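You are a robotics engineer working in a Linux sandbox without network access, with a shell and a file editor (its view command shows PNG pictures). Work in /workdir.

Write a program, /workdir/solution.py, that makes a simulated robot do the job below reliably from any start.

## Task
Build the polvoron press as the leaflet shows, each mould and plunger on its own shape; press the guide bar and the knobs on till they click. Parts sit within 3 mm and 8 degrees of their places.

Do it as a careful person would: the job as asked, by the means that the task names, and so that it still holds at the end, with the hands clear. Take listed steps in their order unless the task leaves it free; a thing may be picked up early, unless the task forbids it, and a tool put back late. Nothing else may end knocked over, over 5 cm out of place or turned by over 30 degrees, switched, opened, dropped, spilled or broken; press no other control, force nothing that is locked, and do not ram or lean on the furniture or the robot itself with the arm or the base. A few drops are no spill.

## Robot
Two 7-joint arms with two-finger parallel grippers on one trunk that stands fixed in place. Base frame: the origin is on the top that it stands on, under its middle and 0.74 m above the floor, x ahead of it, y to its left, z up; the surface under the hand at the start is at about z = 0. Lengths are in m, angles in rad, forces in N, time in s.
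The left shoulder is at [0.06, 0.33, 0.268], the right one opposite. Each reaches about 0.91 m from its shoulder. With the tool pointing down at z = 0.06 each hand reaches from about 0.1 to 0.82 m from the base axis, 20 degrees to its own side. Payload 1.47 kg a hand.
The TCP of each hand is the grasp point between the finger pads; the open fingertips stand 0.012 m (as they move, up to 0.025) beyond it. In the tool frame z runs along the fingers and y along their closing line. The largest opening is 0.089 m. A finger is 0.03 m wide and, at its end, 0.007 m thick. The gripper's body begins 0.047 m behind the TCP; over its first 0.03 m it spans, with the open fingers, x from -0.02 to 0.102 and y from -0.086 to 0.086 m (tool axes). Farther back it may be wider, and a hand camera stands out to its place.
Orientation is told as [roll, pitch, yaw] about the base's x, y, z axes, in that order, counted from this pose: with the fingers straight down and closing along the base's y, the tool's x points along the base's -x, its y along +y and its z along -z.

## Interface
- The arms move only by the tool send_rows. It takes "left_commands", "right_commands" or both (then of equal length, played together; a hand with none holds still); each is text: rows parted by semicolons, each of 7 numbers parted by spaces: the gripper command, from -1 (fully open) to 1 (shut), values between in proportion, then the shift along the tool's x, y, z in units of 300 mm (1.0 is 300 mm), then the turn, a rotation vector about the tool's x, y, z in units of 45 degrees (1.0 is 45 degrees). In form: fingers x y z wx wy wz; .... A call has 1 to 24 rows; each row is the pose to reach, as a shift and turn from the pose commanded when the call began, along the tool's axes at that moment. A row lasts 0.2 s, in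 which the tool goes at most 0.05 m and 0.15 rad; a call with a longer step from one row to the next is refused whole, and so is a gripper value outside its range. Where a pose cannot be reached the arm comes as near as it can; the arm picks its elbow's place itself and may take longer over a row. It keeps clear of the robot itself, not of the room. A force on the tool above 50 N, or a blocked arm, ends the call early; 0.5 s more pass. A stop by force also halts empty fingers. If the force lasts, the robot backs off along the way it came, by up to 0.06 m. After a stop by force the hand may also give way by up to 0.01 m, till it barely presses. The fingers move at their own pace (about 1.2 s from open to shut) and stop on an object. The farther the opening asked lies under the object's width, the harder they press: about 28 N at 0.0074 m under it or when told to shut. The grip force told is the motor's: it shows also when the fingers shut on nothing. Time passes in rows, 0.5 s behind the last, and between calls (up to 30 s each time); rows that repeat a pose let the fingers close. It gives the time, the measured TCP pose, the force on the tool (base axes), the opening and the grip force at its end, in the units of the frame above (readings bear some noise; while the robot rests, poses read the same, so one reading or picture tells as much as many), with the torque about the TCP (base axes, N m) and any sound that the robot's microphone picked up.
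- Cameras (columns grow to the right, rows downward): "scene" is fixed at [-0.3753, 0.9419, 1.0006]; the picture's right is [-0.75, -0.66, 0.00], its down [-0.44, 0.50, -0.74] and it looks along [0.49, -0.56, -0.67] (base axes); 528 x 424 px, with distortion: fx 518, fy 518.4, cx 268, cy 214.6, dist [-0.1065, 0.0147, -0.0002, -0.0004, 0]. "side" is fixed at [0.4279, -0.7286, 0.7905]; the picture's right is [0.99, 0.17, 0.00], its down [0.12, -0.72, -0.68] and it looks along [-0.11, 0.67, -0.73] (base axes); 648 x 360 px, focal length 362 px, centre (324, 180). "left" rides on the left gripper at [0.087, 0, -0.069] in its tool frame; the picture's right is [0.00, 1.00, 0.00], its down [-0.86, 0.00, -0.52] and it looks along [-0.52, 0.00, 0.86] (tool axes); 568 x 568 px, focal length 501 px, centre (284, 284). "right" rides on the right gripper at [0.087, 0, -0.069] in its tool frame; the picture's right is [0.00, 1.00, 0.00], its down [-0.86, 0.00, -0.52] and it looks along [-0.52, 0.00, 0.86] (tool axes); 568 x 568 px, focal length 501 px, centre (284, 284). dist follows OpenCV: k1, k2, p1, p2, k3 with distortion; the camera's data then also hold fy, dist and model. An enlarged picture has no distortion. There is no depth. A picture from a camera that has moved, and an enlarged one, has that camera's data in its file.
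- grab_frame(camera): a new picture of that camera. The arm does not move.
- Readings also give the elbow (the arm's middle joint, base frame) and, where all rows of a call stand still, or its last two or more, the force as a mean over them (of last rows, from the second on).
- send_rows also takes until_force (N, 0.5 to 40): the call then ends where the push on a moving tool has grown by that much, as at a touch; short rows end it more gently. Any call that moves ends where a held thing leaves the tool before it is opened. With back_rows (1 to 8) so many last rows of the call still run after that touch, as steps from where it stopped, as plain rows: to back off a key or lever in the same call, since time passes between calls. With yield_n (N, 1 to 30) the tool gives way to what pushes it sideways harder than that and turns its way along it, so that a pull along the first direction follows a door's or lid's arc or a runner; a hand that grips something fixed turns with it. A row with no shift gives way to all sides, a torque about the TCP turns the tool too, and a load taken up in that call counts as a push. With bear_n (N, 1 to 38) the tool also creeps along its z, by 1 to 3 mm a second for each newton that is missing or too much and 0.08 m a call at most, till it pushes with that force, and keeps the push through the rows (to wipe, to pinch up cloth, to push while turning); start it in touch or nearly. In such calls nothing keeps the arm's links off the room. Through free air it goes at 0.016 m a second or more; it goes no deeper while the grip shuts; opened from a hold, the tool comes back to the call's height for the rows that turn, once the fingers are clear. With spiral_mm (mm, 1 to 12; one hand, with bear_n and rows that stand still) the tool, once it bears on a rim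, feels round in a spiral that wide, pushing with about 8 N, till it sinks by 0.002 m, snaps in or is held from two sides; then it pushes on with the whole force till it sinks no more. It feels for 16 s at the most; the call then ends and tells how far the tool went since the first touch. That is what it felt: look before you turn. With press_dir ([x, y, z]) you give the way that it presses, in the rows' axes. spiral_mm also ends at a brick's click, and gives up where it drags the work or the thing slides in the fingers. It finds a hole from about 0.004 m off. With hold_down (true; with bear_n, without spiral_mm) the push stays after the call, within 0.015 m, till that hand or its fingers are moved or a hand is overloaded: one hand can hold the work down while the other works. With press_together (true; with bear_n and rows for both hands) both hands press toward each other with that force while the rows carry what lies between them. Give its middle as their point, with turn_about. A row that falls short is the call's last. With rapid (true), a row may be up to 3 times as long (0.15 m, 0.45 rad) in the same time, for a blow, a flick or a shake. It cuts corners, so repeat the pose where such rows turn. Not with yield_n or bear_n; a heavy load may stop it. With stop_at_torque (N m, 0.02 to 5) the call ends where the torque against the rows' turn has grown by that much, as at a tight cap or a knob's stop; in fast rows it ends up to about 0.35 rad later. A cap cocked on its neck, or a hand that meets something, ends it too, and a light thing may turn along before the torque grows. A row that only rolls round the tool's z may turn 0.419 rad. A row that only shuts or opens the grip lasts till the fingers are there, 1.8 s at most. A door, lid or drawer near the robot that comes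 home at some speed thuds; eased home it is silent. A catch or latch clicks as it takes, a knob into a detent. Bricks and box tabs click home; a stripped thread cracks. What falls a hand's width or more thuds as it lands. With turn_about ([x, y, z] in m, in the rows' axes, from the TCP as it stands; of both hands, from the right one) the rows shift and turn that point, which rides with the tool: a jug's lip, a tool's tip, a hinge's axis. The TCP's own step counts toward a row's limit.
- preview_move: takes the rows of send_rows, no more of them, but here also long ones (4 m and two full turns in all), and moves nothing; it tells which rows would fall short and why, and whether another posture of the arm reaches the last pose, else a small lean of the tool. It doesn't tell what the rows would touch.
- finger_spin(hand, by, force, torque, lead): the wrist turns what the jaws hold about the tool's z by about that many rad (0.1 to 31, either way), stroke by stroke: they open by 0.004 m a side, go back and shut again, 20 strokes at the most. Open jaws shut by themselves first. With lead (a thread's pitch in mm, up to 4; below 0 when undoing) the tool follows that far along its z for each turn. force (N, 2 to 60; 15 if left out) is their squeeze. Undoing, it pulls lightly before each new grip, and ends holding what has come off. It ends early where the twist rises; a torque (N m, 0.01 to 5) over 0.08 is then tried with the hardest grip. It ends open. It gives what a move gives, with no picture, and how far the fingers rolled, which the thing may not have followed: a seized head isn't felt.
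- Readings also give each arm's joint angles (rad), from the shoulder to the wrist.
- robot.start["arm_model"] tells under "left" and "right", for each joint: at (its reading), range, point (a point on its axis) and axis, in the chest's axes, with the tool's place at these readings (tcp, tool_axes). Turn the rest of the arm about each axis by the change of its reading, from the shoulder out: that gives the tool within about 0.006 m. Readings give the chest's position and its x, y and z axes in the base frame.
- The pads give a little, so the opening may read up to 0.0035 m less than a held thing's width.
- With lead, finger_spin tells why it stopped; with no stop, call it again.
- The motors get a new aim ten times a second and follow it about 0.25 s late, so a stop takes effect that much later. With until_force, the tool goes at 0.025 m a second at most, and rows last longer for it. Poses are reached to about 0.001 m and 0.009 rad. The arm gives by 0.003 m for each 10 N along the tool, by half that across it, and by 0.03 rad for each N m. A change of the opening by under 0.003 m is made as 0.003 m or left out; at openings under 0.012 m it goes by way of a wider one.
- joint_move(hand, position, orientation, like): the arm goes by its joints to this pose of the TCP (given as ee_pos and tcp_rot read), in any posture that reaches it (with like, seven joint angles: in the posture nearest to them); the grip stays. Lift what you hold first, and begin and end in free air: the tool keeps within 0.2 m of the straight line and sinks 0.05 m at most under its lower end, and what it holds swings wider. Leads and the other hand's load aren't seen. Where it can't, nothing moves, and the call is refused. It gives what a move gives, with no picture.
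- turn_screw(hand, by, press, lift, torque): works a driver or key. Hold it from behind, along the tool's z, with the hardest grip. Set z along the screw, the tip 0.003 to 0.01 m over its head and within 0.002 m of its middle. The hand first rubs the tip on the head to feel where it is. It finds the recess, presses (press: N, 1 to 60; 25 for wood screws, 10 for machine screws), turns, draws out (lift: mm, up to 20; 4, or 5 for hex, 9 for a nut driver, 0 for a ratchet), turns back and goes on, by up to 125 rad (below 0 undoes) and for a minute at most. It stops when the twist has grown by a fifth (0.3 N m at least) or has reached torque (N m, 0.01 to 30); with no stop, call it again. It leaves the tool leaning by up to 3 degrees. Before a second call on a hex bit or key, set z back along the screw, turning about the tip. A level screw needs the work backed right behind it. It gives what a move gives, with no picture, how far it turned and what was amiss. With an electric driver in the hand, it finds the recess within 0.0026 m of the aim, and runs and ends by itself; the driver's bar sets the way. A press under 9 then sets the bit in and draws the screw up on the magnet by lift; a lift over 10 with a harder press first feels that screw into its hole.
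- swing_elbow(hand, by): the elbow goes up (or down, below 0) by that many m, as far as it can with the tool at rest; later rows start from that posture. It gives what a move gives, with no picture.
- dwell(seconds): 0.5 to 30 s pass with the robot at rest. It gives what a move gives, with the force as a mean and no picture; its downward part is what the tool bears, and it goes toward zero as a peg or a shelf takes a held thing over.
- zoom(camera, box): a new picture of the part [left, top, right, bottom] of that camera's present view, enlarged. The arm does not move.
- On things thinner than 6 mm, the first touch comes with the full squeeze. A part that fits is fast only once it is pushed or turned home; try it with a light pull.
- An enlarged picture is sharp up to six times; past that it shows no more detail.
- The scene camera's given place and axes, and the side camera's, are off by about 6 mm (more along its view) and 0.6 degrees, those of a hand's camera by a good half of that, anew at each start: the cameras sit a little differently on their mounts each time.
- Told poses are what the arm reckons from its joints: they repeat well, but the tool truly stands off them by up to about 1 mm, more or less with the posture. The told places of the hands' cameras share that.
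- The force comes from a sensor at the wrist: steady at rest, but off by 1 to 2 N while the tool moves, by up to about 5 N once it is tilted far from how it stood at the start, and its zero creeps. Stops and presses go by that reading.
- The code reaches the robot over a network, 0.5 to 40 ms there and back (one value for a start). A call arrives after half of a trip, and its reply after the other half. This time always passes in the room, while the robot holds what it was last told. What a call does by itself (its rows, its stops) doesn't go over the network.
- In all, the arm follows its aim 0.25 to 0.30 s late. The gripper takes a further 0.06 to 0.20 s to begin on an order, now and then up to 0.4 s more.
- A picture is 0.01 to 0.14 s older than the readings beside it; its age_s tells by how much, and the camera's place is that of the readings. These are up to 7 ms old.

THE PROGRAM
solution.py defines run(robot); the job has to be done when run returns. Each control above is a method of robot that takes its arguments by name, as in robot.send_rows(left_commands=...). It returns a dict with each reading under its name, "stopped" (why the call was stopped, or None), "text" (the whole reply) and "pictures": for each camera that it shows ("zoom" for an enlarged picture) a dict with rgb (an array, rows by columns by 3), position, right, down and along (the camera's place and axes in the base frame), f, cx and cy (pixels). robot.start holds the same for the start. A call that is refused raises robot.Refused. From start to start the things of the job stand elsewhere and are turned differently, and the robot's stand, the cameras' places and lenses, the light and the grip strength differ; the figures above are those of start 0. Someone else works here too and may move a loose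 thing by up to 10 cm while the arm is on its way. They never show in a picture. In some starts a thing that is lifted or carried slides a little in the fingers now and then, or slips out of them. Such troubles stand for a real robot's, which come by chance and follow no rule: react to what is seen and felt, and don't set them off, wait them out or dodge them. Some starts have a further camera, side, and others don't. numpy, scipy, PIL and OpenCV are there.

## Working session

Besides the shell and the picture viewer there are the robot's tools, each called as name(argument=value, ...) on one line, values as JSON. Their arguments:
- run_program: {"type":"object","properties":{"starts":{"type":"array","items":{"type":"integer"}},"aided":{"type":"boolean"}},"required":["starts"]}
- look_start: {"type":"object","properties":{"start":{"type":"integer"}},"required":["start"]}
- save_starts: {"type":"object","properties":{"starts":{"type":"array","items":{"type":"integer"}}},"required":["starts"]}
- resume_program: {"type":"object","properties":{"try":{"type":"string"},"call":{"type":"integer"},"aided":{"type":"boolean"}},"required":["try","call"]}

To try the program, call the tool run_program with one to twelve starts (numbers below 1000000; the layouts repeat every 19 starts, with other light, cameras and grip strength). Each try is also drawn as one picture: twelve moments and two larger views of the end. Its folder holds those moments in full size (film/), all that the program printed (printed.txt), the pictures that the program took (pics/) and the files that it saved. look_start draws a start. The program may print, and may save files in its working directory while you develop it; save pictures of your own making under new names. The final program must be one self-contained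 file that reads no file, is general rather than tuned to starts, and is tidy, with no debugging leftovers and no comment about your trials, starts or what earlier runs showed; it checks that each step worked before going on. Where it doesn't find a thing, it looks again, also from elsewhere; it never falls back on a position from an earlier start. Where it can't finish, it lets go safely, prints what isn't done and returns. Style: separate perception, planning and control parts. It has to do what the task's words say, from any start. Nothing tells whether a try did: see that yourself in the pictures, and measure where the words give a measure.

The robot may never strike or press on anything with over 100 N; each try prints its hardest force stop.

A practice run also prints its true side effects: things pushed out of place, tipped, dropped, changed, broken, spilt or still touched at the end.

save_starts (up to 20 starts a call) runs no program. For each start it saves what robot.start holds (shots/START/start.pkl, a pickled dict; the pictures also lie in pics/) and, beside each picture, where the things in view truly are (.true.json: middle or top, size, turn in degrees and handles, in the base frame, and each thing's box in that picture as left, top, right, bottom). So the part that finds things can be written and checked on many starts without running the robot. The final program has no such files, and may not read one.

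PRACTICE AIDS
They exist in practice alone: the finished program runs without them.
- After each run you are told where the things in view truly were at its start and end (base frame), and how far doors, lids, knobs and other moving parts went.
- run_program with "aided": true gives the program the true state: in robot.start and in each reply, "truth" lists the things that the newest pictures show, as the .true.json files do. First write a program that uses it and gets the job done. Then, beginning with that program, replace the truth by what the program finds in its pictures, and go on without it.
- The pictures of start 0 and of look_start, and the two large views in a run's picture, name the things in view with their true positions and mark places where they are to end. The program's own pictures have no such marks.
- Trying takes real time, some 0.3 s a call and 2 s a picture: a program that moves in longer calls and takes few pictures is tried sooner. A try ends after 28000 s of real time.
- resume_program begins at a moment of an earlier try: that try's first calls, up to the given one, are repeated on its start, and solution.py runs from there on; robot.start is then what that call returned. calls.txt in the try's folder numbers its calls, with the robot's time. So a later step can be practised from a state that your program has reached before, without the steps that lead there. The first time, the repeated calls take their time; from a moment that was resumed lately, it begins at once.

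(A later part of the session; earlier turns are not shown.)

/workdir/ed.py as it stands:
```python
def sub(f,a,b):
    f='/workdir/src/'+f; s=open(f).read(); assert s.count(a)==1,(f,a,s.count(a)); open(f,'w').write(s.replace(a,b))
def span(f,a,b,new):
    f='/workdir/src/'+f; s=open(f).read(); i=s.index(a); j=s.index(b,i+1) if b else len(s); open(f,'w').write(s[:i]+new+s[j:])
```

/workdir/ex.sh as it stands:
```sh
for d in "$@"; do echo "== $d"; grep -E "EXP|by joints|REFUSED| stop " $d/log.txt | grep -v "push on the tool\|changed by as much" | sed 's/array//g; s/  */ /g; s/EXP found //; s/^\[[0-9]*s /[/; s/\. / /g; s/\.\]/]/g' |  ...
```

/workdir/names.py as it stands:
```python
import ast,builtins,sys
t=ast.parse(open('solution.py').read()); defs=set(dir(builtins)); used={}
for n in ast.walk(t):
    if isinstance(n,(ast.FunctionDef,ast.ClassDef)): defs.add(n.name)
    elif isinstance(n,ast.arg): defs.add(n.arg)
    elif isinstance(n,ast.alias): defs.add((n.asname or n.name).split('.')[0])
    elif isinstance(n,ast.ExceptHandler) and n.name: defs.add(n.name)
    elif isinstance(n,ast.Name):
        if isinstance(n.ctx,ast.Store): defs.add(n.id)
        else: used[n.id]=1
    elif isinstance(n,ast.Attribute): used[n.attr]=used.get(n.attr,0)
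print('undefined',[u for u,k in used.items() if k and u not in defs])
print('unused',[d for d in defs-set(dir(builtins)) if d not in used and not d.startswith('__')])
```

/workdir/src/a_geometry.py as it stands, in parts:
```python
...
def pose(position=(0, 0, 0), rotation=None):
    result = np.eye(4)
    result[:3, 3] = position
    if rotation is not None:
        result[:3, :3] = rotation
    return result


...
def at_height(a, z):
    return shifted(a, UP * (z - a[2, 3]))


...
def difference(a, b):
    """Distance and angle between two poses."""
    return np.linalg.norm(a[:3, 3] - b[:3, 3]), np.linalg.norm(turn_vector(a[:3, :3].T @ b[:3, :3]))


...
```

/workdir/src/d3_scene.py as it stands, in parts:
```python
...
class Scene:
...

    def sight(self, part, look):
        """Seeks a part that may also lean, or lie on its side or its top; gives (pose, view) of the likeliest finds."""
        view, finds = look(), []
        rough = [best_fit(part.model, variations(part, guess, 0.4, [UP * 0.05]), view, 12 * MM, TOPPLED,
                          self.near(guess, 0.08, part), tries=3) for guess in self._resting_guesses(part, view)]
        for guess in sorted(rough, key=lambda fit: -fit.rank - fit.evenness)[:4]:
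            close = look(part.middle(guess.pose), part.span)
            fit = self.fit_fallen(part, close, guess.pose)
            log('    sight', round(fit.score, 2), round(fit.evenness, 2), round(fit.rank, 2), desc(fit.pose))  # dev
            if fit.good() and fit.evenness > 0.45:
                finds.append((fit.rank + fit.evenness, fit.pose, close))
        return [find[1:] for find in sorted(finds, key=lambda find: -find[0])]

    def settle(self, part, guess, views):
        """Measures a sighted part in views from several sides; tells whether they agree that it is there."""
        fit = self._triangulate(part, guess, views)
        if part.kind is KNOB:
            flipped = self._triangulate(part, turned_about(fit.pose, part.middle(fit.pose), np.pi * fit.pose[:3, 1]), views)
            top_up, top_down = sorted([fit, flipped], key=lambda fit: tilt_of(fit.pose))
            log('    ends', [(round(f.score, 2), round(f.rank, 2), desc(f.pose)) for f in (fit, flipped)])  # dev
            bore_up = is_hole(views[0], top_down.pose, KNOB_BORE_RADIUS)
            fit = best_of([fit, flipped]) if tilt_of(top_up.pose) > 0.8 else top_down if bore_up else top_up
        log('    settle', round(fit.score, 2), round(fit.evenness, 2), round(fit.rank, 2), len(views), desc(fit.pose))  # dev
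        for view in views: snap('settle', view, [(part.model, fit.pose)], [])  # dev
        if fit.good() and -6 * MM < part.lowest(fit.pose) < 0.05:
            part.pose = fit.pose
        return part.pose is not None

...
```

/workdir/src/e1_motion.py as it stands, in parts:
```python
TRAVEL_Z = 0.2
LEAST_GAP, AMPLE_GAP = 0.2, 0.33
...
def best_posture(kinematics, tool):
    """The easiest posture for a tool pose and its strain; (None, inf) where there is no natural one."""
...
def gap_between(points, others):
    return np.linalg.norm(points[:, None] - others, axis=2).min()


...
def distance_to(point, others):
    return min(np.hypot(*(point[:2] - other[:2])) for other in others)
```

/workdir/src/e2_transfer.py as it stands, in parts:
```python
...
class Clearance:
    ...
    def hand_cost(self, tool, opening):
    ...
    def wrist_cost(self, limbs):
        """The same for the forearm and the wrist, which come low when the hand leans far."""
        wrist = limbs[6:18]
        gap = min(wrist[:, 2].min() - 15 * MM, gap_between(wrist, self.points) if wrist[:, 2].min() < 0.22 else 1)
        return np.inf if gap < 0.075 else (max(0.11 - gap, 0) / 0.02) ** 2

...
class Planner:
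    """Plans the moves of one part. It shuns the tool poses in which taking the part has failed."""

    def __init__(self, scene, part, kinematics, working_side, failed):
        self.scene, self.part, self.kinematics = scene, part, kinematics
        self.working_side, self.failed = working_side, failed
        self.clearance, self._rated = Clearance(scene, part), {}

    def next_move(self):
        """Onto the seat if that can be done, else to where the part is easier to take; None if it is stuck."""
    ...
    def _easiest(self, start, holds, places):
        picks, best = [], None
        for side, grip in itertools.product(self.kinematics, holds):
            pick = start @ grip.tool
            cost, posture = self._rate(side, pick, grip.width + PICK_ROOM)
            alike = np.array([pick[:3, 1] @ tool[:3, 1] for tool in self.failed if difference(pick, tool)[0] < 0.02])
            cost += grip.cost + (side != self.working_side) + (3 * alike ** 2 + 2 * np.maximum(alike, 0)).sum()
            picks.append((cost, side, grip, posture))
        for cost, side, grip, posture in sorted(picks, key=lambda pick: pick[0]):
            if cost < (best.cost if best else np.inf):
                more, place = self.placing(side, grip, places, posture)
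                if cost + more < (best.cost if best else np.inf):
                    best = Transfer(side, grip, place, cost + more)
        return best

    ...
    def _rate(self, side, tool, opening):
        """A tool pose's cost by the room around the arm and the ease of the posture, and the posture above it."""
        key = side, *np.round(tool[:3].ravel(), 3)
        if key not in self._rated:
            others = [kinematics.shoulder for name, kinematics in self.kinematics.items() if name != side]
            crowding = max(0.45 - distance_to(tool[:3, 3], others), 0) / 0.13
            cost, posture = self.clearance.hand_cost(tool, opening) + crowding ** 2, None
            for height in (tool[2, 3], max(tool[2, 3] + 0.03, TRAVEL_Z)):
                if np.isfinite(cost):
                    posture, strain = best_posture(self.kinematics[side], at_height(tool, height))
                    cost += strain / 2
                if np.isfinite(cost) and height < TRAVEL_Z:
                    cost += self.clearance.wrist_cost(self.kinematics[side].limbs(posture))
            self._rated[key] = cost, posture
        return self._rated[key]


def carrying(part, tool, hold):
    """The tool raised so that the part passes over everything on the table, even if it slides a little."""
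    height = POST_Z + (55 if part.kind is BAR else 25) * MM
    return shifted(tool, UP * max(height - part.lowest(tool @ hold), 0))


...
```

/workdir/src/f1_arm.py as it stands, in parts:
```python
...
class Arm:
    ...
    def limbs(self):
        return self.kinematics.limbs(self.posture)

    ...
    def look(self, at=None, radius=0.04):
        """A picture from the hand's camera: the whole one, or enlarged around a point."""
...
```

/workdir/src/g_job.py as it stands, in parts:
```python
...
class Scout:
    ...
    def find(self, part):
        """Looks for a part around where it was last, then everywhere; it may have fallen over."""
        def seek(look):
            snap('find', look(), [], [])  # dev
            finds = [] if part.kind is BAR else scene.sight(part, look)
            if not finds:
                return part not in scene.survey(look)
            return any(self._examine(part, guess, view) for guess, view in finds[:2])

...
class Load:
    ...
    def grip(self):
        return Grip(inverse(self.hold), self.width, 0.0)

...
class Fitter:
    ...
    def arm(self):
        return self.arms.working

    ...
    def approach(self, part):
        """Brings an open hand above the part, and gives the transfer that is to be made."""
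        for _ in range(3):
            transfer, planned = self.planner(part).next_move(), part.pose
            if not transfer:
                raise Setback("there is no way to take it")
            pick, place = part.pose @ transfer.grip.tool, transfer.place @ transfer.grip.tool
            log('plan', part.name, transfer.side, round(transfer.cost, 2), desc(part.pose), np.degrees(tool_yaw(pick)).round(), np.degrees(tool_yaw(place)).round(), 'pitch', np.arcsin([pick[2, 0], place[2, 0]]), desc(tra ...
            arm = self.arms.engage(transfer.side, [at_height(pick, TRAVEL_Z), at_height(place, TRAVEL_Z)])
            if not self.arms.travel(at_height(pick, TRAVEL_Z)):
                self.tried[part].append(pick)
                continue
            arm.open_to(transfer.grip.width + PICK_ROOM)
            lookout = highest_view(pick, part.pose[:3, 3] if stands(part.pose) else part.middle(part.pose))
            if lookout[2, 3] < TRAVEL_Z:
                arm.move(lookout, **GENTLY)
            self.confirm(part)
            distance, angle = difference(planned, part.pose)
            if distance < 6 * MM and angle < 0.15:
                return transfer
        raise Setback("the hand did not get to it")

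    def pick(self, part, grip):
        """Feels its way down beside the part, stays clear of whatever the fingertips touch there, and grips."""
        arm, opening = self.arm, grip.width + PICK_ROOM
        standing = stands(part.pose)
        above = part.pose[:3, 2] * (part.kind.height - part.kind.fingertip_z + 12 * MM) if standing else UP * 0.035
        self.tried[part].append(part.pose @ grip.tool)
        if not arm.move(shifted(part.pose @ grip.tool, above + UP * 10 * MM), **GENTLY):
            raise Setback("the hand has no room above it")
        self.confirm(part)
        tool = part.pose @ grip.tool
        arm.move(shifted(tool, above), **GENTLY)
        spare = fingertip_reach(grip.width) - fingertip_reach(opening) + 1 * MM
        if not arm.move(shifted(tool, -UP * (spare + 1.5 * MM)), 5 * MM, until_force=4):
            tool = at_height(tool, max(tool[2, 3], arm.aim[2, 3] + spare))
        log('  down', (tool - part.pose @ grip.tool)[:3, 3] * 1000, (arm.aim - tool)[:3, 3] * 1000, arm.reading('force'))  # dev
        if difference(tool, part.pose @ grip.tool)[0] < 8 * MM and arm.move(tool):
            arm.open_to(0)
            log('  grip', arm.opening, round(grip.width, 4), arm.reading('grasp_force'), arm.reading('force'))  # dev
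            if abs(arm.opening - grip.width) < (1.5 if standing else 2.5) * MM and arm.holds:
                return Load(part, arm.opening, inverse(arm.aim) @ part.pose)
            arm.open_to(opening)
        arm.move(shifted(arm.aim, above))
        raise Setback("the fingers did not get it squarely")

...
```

run_program(starts=[71,73,74,75], aided=true)

```text
start 71: the program ran to its end; ended at 953 s after 769 calls; force stops 0; side effects: none; picture: runs/016_start71/film.png
truly, at the start (base frame, m): press bed middle [0.362, -0.007, 0.055], turned -93.0 degrees; round mould middle [0.207, 0.143, 0.012], turned 17.0 degrees; round plunger middle [0.338, -0.324, 0.043], turned 4.0 degrees; square mould middle [0.226, 0.303, 0.016], turned 151.0 degrees; square plunger middle [0.488, -0.159, 0.039], turned 86.0 degrees; oval mould middle [0.447, 0.25, 0.016], turned -12.0 degrees; oval plunger middle [0.123, -0.232, 0.039], turned 63.0 degrees; triangular mould middle [0.311, 0.202, 0.016], turned -120.0 degrees; triangular plunger middle [0.47, -0.305, 0.043], turned -22.0 degrees; six-sided mould middle [0.305, 0.31, 0.016], turned -75.0 degrees; six-sided plunger middle [0.392, -0.314, 0.043], turned -151.0 degrees; red knob middle [0.411, 0.388, 0.014], turned -90.0 degrees; blue knob middle [0.231, 0.425, 0.014], turned -116.0 degrees; yellow knob middle [0.467, 0.388, 0.014], turned -90.0 degrees; green knob middle [0.299, 0.388, 0.014], turned -90.0 degrees; purple knob middle [0.355, 0.388, 0.014], turned -90.0 degrees
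truly, at the end (base frame, m): press bed middle [0.362, -0.007, 0.055], turned -93.0 degrees; round mould middle [0.207, 0.143, 0.012], turned 17.0 degrees; round plunger middle [0.364, -0.32, 0.043], turned 4.0 degrees; square mould middle [0.226, 0.303, 0.016], turned 151.0 degrees; square plunger middle [0.488, -0.159, 0.039], turned 86.0 degrees; oval mould middle [0.445, 0.25, 0.016], turned -1.0 degrees; oval plunger middle [0.153, -0.168, 0.039], turned 0.0 degrees; triangular mould middle [0.311, 0.202, 0.016], turned -120.0 degrees; triangular plunger middle [0.49, -0.296, 0.043], turned -25.0 degrees; six-sided mould middle [0.305, 0.31, 0.016], turned -75.0 degrees; six-sided plunger middle [0.419, -0.311, 0.043], turned -169.0 degrees; red knob middle [0.318, 0.392, 0.016], turned -104.0 degrees; blue knob middle [0.231, 0.425, 0.014], turned -116.0 degrees; yellow knob middle [0.467, 0.388, 0.014], turned -90.0 degrees; green knob middle [0.287, 0.387, 0.014], turned -94.0 degrees; purple knob middle [0.44, 0.327, 0.014], turned -95.0 degrees
The press is built.

start 73: the program ran to its end; ended at 762 s after 565 calls; force stops 0; side effects: none; picture: runs/016_start73/film.png
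truly, at the start (base frame, m): press bed middle [0.298, -0.114, 0.055], turned 149.0 degrees; round mould middle [0.439, 0.043, 0.012], turned 2.0 degrees; round plunger middle [0.223, -0.271, 0.039], turned -10.0 degrees; square mould middle [0.361, 0.118, 0.016], turned 160.0 degrees; square plunger middle [0.495, -0.258, 0.039], turned -14.0 degrees; oval mould middle [0.428, 0.166, 0.016], turned -179.0 degrees; oval plunger middle [0.245, -0.386, 0.043], turned 83.0 degrees; triangular mould middle [0.25, 0.223, 0.016], turned -102.0 degrees; triangular plunger middle [0.461, -0.428, 0.043], turned -107.0 degrees; six-sided mould middle [0.329, 0.225, 0.016], turned -66.0 degrees; six-sided plunger middle [0.356, -0.323, 0.043], turned 102.0 degrees; red knob middle [0.411, 0.288, 0.014], turned -90.0 degrees; blue knob middle [0.114, 0.22, 0.01], turned -34.0 degrees; yellow knob middle [0.467, 0.288, 0.014], turned -90.0 degrees; green knob middle [0.299, 0.288, 0.014], turned -90.0 degrees; purple knob middle [0.355, 0.288, 0.014], turned -90.0 degrees
truly, at the end (base frame, m): press bed middle [0.298, -0.114, 0.055], turned 149.0 degrees; round mould middle [0.439, 0.043, 0.012], turned 2.0 degrees; round plunger middle [0.224, -0.271, 0.039], turned -107.0 degrees; square mould middle [0.36, 0.118, 0.016], turned 160.0 degrees; square plunger middle [0.495, -0.257, 0.039], turned -179.0 degrees; oval mould middle [0.426, 0.167, 0.016], turned -179.0 degrees; oval plunger middle [0.273, -0.395, 0.043], turned 67.0 degrees; triangular mould middle [0.248, 0.223, 0.016], turned -102.0 degrees; triangular plunger middle [0.461, -0.428, 0.043], turned -107.0 degrees; six-sided mould middle [0.325, 0.223, 0.016], turned -66.0 degrees; six-sided plunger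 middle [0.355, -0.363, 0.043], turned 89.0 degrees; red knob middle [0.408, 0.289, 0.014], turned -90.0 degrees; blue knob middle [0.114, 0.22, 0.01], turned -34.0 degrees; yellow knob middle [0.358, 0.291, 0.014], turned -165.0 degrees; green knob middle [0.296, 0.288, 0.014], turned -90.0 degrees; purple knob middle [0.357, 0.222, 0.016], turned 50.0 degrees
The press is built.

start 74: the program ran to its end; ended at 1678 s after 1010 calls; force stops 0; side effects: none; picture: runs/016_start74/film.png
truly, at the start (base frame, m): press bed middle [0.366, -0.109, 0.055], turned -91.0 degrees; round mould middle [0.461, 0.228, 0.016], turned 78.0 degrees; round plunger middle [0.306, -0.402, 0.043], turned -130.0 degrees; square mould middle [0.233, 0.23, 0.016], turned 164.0 degrees; square plunger middle [0.304, -0.325, 0.043], turned -93.0 degrees; oval mould middle [0.473, 0.046, 0.012], turned -115.0 degrees; oval plunger middle [0.222, -0.362, 0.043], turned -49.0 degrees; triangular mould middle [0.243, 0.141, 0.016], turned -97.0 degrees; triangular plunger middle [0.259, -0.241, 0.039], turned 103.0 degrees; six-sided mould middle [0.49, 0.115, 0.016], turned -171.0 degrees; six-sided plunger middle [0.39, -0.397, 0.043], turned -159.0 degrees; red knob middle [0.411, 0.288, 0.014], turned -90.0 degrees; blue knob middle [0.056, 0.215, 0.01], turned -101.0 degrees; yellow knob middle [0.467, 0.288, 0.014], turned -90.0 degrees; green knob middle [0.299, 0.288, 0.014], turned -90.0 degrees; purple knob middle [0.355, 0.288, 0.014], turned -90.0 degrees
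truly, at the end (base frame, m): press bed middle [0.366, -0.109, 0.055], turned -91.0 degrees; round mould middle [0.461, 0.228, 0.016], turned 78.0 degrees; round plunger middle [0.223, -0.362, 0.043], turned 5.0 degrees; square mould middle [0.233, 0.23, 0.016], turned 164.0 degrees; square plunger middle [0.304, -0.325, 0.043], turned -93.0 degrees; oval mould middle [0.473, 0.046, 0.012], turned -115.0 degrees; oval plunger middle [0.302, -0.378, 0.013], turned -172.0 degrees; triangular mould middle [0.326, 0.125, 0.016], turned -153.0 degrees; triangular plunger middle [0.248, -0.26, 0.039], turned 34.0 degrees; six-sided mould middle [0.49, 0.115, 0.016], turned -171.0 degrees; six-sided plunger middle [0.406, -0.37, 0.043], turned -164.0 degrees; red knob middle [0.411, 0.288, 0.014], turned -90.0 degrees; blue knob middle [-0.02, 0.07, 0.01], turned -149.0 degrees; yellow knob middle [0.467, 0.288, 0.014], turned -90.0 degrees; green knob middle [0.302, 0.286, 0.014], turned 7.0 degrees; purple knob middle [0.371, 0.295, 0.014], turned -82.0 degrees
The press is built.

start 75: the program ran to its end; ended at 748 s after 528 calls; force stops 0; side effects: none; picture: runs/016_start75/film.png
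truly, at the start (base frame, m): press bed middle [0.316, -0.052, 0.055], turned -80.0 degrees; round mould middle [0.294, 0.183, 0.016], turned 61.0 degrees; round plunger middle [0.298, -0.364, 0.043], turned -69.0 degrees; square mould middle [0.16, 0.097, 0.012], turned -100.0 degrees; square plunger middle [0.436, -0.3, 0.043], turned -11.0 degrees; oval mould middle [0.273, 0.27, 0.016], turned 46.0 degrees; oval plunger middle [0.206, -0.378, 0.043], turned -24.0 degrees; triangular mould middle [0.424, 0.272, 0.016], turned -59.0 degrees; triangular plunger middle [0.189, -0.207, 0.039], turned 39.0 degrees; six-sided mould middle [0.184, 0.171, 0.016], turned -88.0 degrees; six-sided plunger middle [0.439, -0.194, 0.039], turned 27.0 degrees; red knob middle [0.361, 0.338, 0.014], turned -90.0 degrees; blue knob middle [0.161, 0.282, 0.014], turned 121.0 degrees; yellow knob middle [0.417, 0.338, 0.014], turned -90.0 degrees; green knob middle [0.249, 0.338, 0.014], turned -90.0 degrees; purple knob middle [0.305, 0.338, 0.014], turned -90.0 degrees
truly, at the end (base frame, m): press bed middle [0.316, -0.052, 0.055], turned -80.0 degrees; round mould middle [0.296, 0.185, 0.016], turned 60.0 degrees; round plunger middle [0.298, -0.365, 0.043], turned -62.0 degrees; square mould middle [0.16, 0.097, 0.012], turned -100.0 degrees; square plunger middle [0.418, -0.331, 0.043], turned -19.0 degrees; oval mould middle [0.276, 0.272, 0.016], turned 46.0 degrees; oval plunger middle [0.206, -0.378, 0.043], turned -24.0 degrees; triangular mould middle [0.356, 0.176, 0.016], turned 93.0 degrees; triangular plunger middle [0.195, -0.213, 0.039], turned -91.0 degrees; six-sided mould middle [0.186, 0.174, 0.016], turned -89.0 degrees; six-sided plunger middle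 [0.437, -0.195, 0.039], turned -150.0 degrees; red knob middle [0.37, 0.342, 0.014], turned -62.0 degrees; blue knob middle [0.164, 0.285, 0.014], turned 120.0 degrees; yellow knob middle [0.391, 0.288, 0.014], turned -93.0 degrees; green knob middle [0.253, 0.34, 0.014], turned -91.0 degrees; purple knob middle [0.309, 0.339, 0.014], turned -91.0 degrees
The press is built.
```

```bash
cd /workdir && bash ex.sh runs/016_start7* | cut -c1-95 | sed 's/EXP //; s/plunger/pl/; s/ truth//' | paste - - ; grep -c "by route" runs/016_start7*/log.txt
```

```text
== runs/016_start71	[c108] six-sided pl ('t0', ([0., 1., 0])) [ 419 -311 43] 0
[c146] oval pl ('t0', ([-1., 1., -1])) [ 153 -168 39] 0	[c181] round pl ('t0', ([0., 1., 0])) [ 364 -320 43] 0
[c215] triangular pl ('t0', ([-2., -3., -1])) [ 490 -296 43] 0	[c258] oval mould ('t99', ([ -58., -197., -4])) [462 319 28] 90
[c258] SETBACK oval mould there is no way to take it	[c312] oval mould ('t89', ([0., 1., 1])) [462 319 28] 90
[c351] oval mould ('t0', ([ 0., 1., -1])) [445 250 16] 0	[c386] purple knob ('t1', ([-1., 1., -1])) [440 327 14] 0
[c420] red knob ('t179', ([0., 1., 0])) [380 398 14] 180	[c420] SETBACK red knob there is no way to take it
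[c437] red knob ('t178', ([0., 1., 2])) [380 398 14] 180	[c564] red knob ('t89', ([1., 2., 0])) [318 392 16] 90
[c564] SETBACK red knob there is no way to take it	[c769] red knob False [318 392 16] 90
== runs/016_start73	[c107] six-sided pl ('t0', ([ 0., 1., -1])) [ 355 -363 43] 0
[c141] square pl ('t98', ([0., 0., 1])) [ 509 -172 9] 98	[c181] square pl ('t0', ([ 0., 0., -1])) [ 495 -257 39] 0
[c217] round pl ('t99', ([0., 1., 1])) [ 316 -250 10] 100	[c256] round pl ('t0', ([ 0., 0., -1])) [ 224 -271 39] 0
[c291] oval pl ('t0', ([0., 1., 0])) [ 273 -395 43] 0	[c292] SETBACK triangular mould the hand did not get to it
[c344] purple knob ('t88', ([ 1., 1., -1])) [359 221 16] 89	[c344] SETBACK purple knob there is no way to take it
[c361] purple knob ('t89', ([ 1., 1., -1])) [359 221 16] 89	[c361] SETBACK purple knob there is no way to take it
[c378] purple knob ('t89', ([ 1., 1., -1])) [359 221 16] 89	[c378] SETBACK purple knob there is no way to take it
[c395] purple knob ('t89', ([ 1., 1., -1])) [359 221 16] 89	[c395] SETBACK purple knob there is no way to take it
[c412] purple knob ('t89', ([ 1., 1., -1])) [359 221 16] 89	[c412] SETBACK purple knob there is no way to take it
[c447] yellow knob ('t179', ([ 1., 1., -1])) [499 285 14] 180	[c487] yellow knob ('t91', ([1., 1., 0])) [363 287 16] 90
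[c526] yellow knob ('t90', ([ 1., 1., -1])) [355 289 16] 90	[c564] yellow knob ('t1', ([ 1., 1., -1])) [358 291 14] 0
== runs/016_start74	[c86] REFUSED joint_move it found no way there; nothing moved
[c230] REFUSED joint_move it found no way there; nothing moved	[c231] REFUSED joint_move it found no way there; nothing moved
[c232] REFUSED joint_move it found no way there; nothing moved	[c261] oval pl ('t96', ([ 0., 0., -1])) [ 303 -380 13] 97
[c261] SETBACK oval pl there is no way to take it	[c297] oval pl ('t97', ([0., 1., 3])) [ 303 -380 13] 97
[c297] SETBACK oval pl there is no way to take it	[c331] oval pl ('t97', ([0., 0., 2])) [ 303 -380 13] 97
[c331] SETBACK oval pl there is no way to take it	[c373] oval pl ('t97', ([0., 1., 1])) [ 303 -380 13] 97
[c373] SETBACK oval pl there is no way to take it	[c499] REFUSED joint_move it found no way there; nothing moved
[c550] oval pl ('t8', ([257., 267., 50])) [ 303 -380 13] 97	[c558] SETBACK oval pl it is not where it was
[c601] round pl ('t99', ([1., 1., 1])) [ 366 -447 14] 100	[c641] round pl ('t0', ([ 1., 1., -1])) [ 223 -362 43] 0
[c675] six-sided pl ('t0', ([1., 0., 0])) [ 406 -370 43] 0	[c709] triangular pl ('t0', ([ 4., -3., 0])) [ 248 -260 39] 0
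[c746] triangular mould ('t0', ([ 3., -4., 0])) [326 125 16] 180	[c779] blue knob ('t179', ([1., 0., 0])) [-20 70 10] 180
[c780] REFUSED joint_move it found no way there; nothing moved	[c781] SETBACK blue knob the hand did not get to it
[c791] REFUSED joint_move it found no way there; nothing moved	[c797] blue knob ('t177', ([ 0., 0., -2])) [-20 70 10] 180
[c797] REFUSED joint_move it found no way there; nothing moved	[c809] SETBACK blue knob the fingers did not get it squarely
[c810] REFUSED joint_move it found no way there; nothing moved	[c856] REFUSED joint_move it found no way there; nothing moved
[c857] blue knob ('t179', ([1., 0., 0])) [-20 70 10] 180	[c857] REFUSED joint_move it found no way there; nothing moved
[c858] REFUSED joint_move it found no way there; nothing moved	[c859] SETBACK blue knob the hand did not get to it
[c859] REFUSED joint_move it found no way there; nothing moved	[c906] blue knob ('t179', ([1., 0., 1])) [-20 70 10] 180
[c906] SETBACK blue knob there is no way to take it	[c906] REFUSED joint_move it found no way there; nothing moved
[c915] REFUSED joint_move it found no way there; nothing moved	[c920] blue knob ('t178', ([ 1., 1., -2])) [-20 70 10] 180
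[c920] SETBACK blue knob there is no way to take it	[c956] green knob ('t89', ([ 0., -1., 0])) [419 161 16] 90
[c994] green knob ('t1', ([1., 0., 0])) [302 286 14] 0	== runs/016_start75
[c88] stop send_rows stopped in row 3 (right hand): the held thing left the tool; the commanded	[c111] round pl ('t0', ([-1., -1., 0])) [ 298 -365 43] 0
[c145] square pl ('t0', ([ 0., -1., -1])) [ 418 -331 43] 0	[c179] six-sided pl ('t99', ([-1., -1., 0])) [ 437 -153 10] 99
[c219] six-sided pl ('t0', ([ 0., -1., -1])) [ 437 -195 39] 0	[c258] triangular pl ('t95', ([ 2., -3., -1])) [ 246 -131 6] 96
[c299] triangular pl ('t0', ([-4., -1., 0])) [ 195 -213 39] 0	[c335] triangular mould ('t0', ([ 3., 0., -1])) [354 175 16] 0
[c343] SETBACK yellow knob it is not where it was	[c395] red knob ('t179', ([-1., 0., 0])) [429 329 14] 180
[c395] SETBACK red knob there is no way to take it	[c412] red knob ('t179', ([-1., -1., -1])) [429 329 14] 180
[c450] red knob ('t89', ([-1., -1., -1])) [415 334 16] 90	[c489] red knob ('t88', ([-1., 0., -1])) [416 337 16] 89
[c527] red knob ('t1', ([-1., -1., -1])) [370 342 14] 0	
runs/016_start71/log.txt:0
runs/016_start73/log.txt:0
runs/016_start74/log.txt:15
runs/016_start75/log.txt:0
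```

```bash
cd /workdir && f(){ awk -v a=$2 -v b=$3 '{split($2,x,/[c\]]/); if (x[2]+0>=a && x[2]+0<=b) print}' runs/016_start$1/log.txt | grep -E "$4" | sed 's/array//g; s/  */ /g; s/^\[[0-9]*s /[/'| cut -c1-140; }; f 73 291 294 .;  sed -n '290,296p' runs/016_start73/calls.txt | tr '\n' ';'; echo; f 74 60 262 "route|REFUS|plan|room|sights|settle"; grep room runs/016_start73/log.txt
```

```text
[c291] sights 3
[c291] settle 0.98 0.96 0.87 3 (273.3 -394.3 4.1 y-113.3 t0.2)
[c291] EXP found oval plunger ('t0', ([0., 1., 0.])) truth [ 273. -395. 43.] 0
[c291] plan triangular mould right 3.57 (247.1 224.6 3.3 y18.1 t0.0) -102.0 -91.0 pitch [-0. 0.] (253.6 -86.6 19.8 y29.2 t0.2)
[c292] plan triangular mould right 4.49 (247.1 224.6 3.3 y18.1 t0.0) 138.0 149.0 pitch [0. 0.] (253.6 -86.6 19.8 y29.2 t0.2)
[c292] plan triangular mould right 5.35 (247.1 224.6 3.3 y18.1 t0.0) 18.0 29.0 pitch [ 0. -0.] (253.6 -86.6 19.8 y29.2 t0.2)
[c292] EXP SETBACK triangular mould the hand did not get to it
290 409.6 s dwell;291 409.7 s zoom;292 414.4 s joint_move;293 417.1 s joint_move;294 417.8 s send_rows;295 418.8 s dwell;296 418.9 s grab_frame;
[c86] REFUSED joint_move it found no way there; nothing moved
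[c86] by route -0.031 0.03
[c98] room Room(right=np.float64(-0.608785522897887), left=np.float64(0.4378897986692033), far=np.float64(0.5307670021365765))
[c98] plan oval plunger right 2.91 (223.5 -360.7 3.9 y130.7 t0.1) 176.0 134.0 pitch [-0.35 -0.35] (366.3 -108.8 25.1 y89.4 t0.0)
[c147] sights 1
[c147] settle 0.0 0.0 0.0 3 (609.1 -313.3 24.9 y-23.0 t105.4)
[c192] sights 1
[c192] settle 0.0 0.0 0.0 3 (279.0 -557.7 33.6 y140.0 t93.9)
[c230] REFUSED joint_move it found no way there; nothing moved
[c230] by route -0.216 0.03
[c231] sights 1
[c231] settle 0.0 0.0 0.0 2 (-54.4 -13.3 12.0 y103.3 t91.6)
[c231] REFUSED joint_move it found no way there; nothing moved
[c231] by route -0.268 0.03
[c232] sights 1
[c232] settle 0.0 0.0 0.0 1 (7.4 -15.1 4.2 y121.3 t8.4)
[c232] REFUSED joint_move it found no way there; nothing moved
[c232] by route -0.02 0.03
[c261] sights 3
[c261] settle 0.88 0.77 0.7 3 (264.8 -384.7 17.2 y-172.4 t97.0)
[72s c72] room Room(right=np.float64(-0.6619638772097961), left=np.float64(0.43934705508431593), far=np.float64(0.5351846711724754))
```

```bash
cd /workdir && python3 - <<'E'
from ed import *
span('e2_transfer.py','''            alike = np.array([pick''','''            picks.append(''','''            alike = np.array([pick[:3, 1] @ tool[:3, 1] for _, tool in self.failed if difference(pick, tool)[0] < 0.02])
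            cost += grip.cost + (3 * alike ** 2 + 2 * np.maximum(alike, 0)).sum()
            cost += (side != self.working_side) + 0.7 * sum(side == failed_side for failed_side, _ in self.failed)
''')
sub('e2_transfer.py','It shuns the tool poses in which taking the part has failed.','It shuns the arms and tool poses, (side, tool), with which taking it has failed.')
span('e2_transfer.py','''        if key not in self._rated:''','''def carrying(''','''        if key not in self._rated:
            self._rated[key] = self._rate_anew(side, tool, opening)
        return self._rated[key]

    def _rate_anew(self, side, tool, opening):
        kinematics = self.kinematics[side]
        others = np.array([other.shoulder for other in self.kinematics.values() if other is not kinematics])
        cost = self.clearance.hand_cost(tool, opening) + (max(0.45 - distance_to(tool[:3, 3], others), 0) / 0.13) ** 2
        for height in (tool[2, 3], max(tool[2, 3] + 0.03, TRAVEL_Z)):
            posture, strain = best_posture(kinematics, at_height(tool, height)) if np.isfinite(cost) else (None, 0)
            if posture is None or gap_between(limbs := kinematics.limbs(posture), others) < LEAST_GAP + 0.03:
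                return np.inf, None
            cost += strain / 2 + self.clearance.wrist_cost(limbs)
        return cost, posture


''')
sub('g_job.py','self.tried[part].append(pick)','self.tried[part].append((arm.side, pick))')
sub('g_job.py','self.tried[part].append(part.pose @ grip.tool)','self.tried[part].append((arm.side, part.pose @ grip.tool))')
span('d3_scene.py','''    def sight(self''','''        view, finds = look(), []''','''    def sight(self, part, look, last):
        """Seeks a part that may also lean, or lie on its side or its top, the likelier the nearer to its last pose.
        Gives the finds as (pose, enlarged view), the likeliest first."""
        def merit(fit):
            return fit.rank + fit.evenness - (0 if last is None else 1.5 * difference(last, fit.pose)[0])

''')
sub('d3_scene.py','sorted(rough, key=lambda fit: -fit.rank - fit.evenness)[:4]','sorted(rough, key=merit, reverse=True)[:4]')
span('d3_scene.py','''                finds.append((fit.rank''','''    def settle(''','''                finds.append((fit, close))
        return [(fit.pose, close) for fit, close in sorted(finds, key=lambda find: -merit(find[0]))]

''')
sub('g_job.py','scene.sight(part, look)','scene.sight(part, look, last)')
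E
./build.sh dev; python3 names.py; cat lg.sh; python3 t18.py 1 | head -3
```

```text
undefined []
unused ['_', 'time']
#!/bin/bash
# notable log lines
for d in "$@"; do echo "== $d"; grep -E "SETBACK|MOVED|REFUSED|spiral|by joints|calibrated|None\)|stop " $d/log.txt | grep -v "push on the tool\|changed by as much" | cut -c1-${W:-170} | head -${N:-30}; done
4 ovp:L2S4 rop:S2 sqp:S2 rek:L0S9 grk:L5S5 ovm:L1S6 trm:S4
2 ovp:L3S4 rop:S3 sqp:S4 rek:L0S8 grk:L12S8 ovm:S4 trm:S2
8 ovp:S6 rop:S5 sqp:S4 rek:L1S8 grk:L12S8 ovm:S4 trm:S3
```

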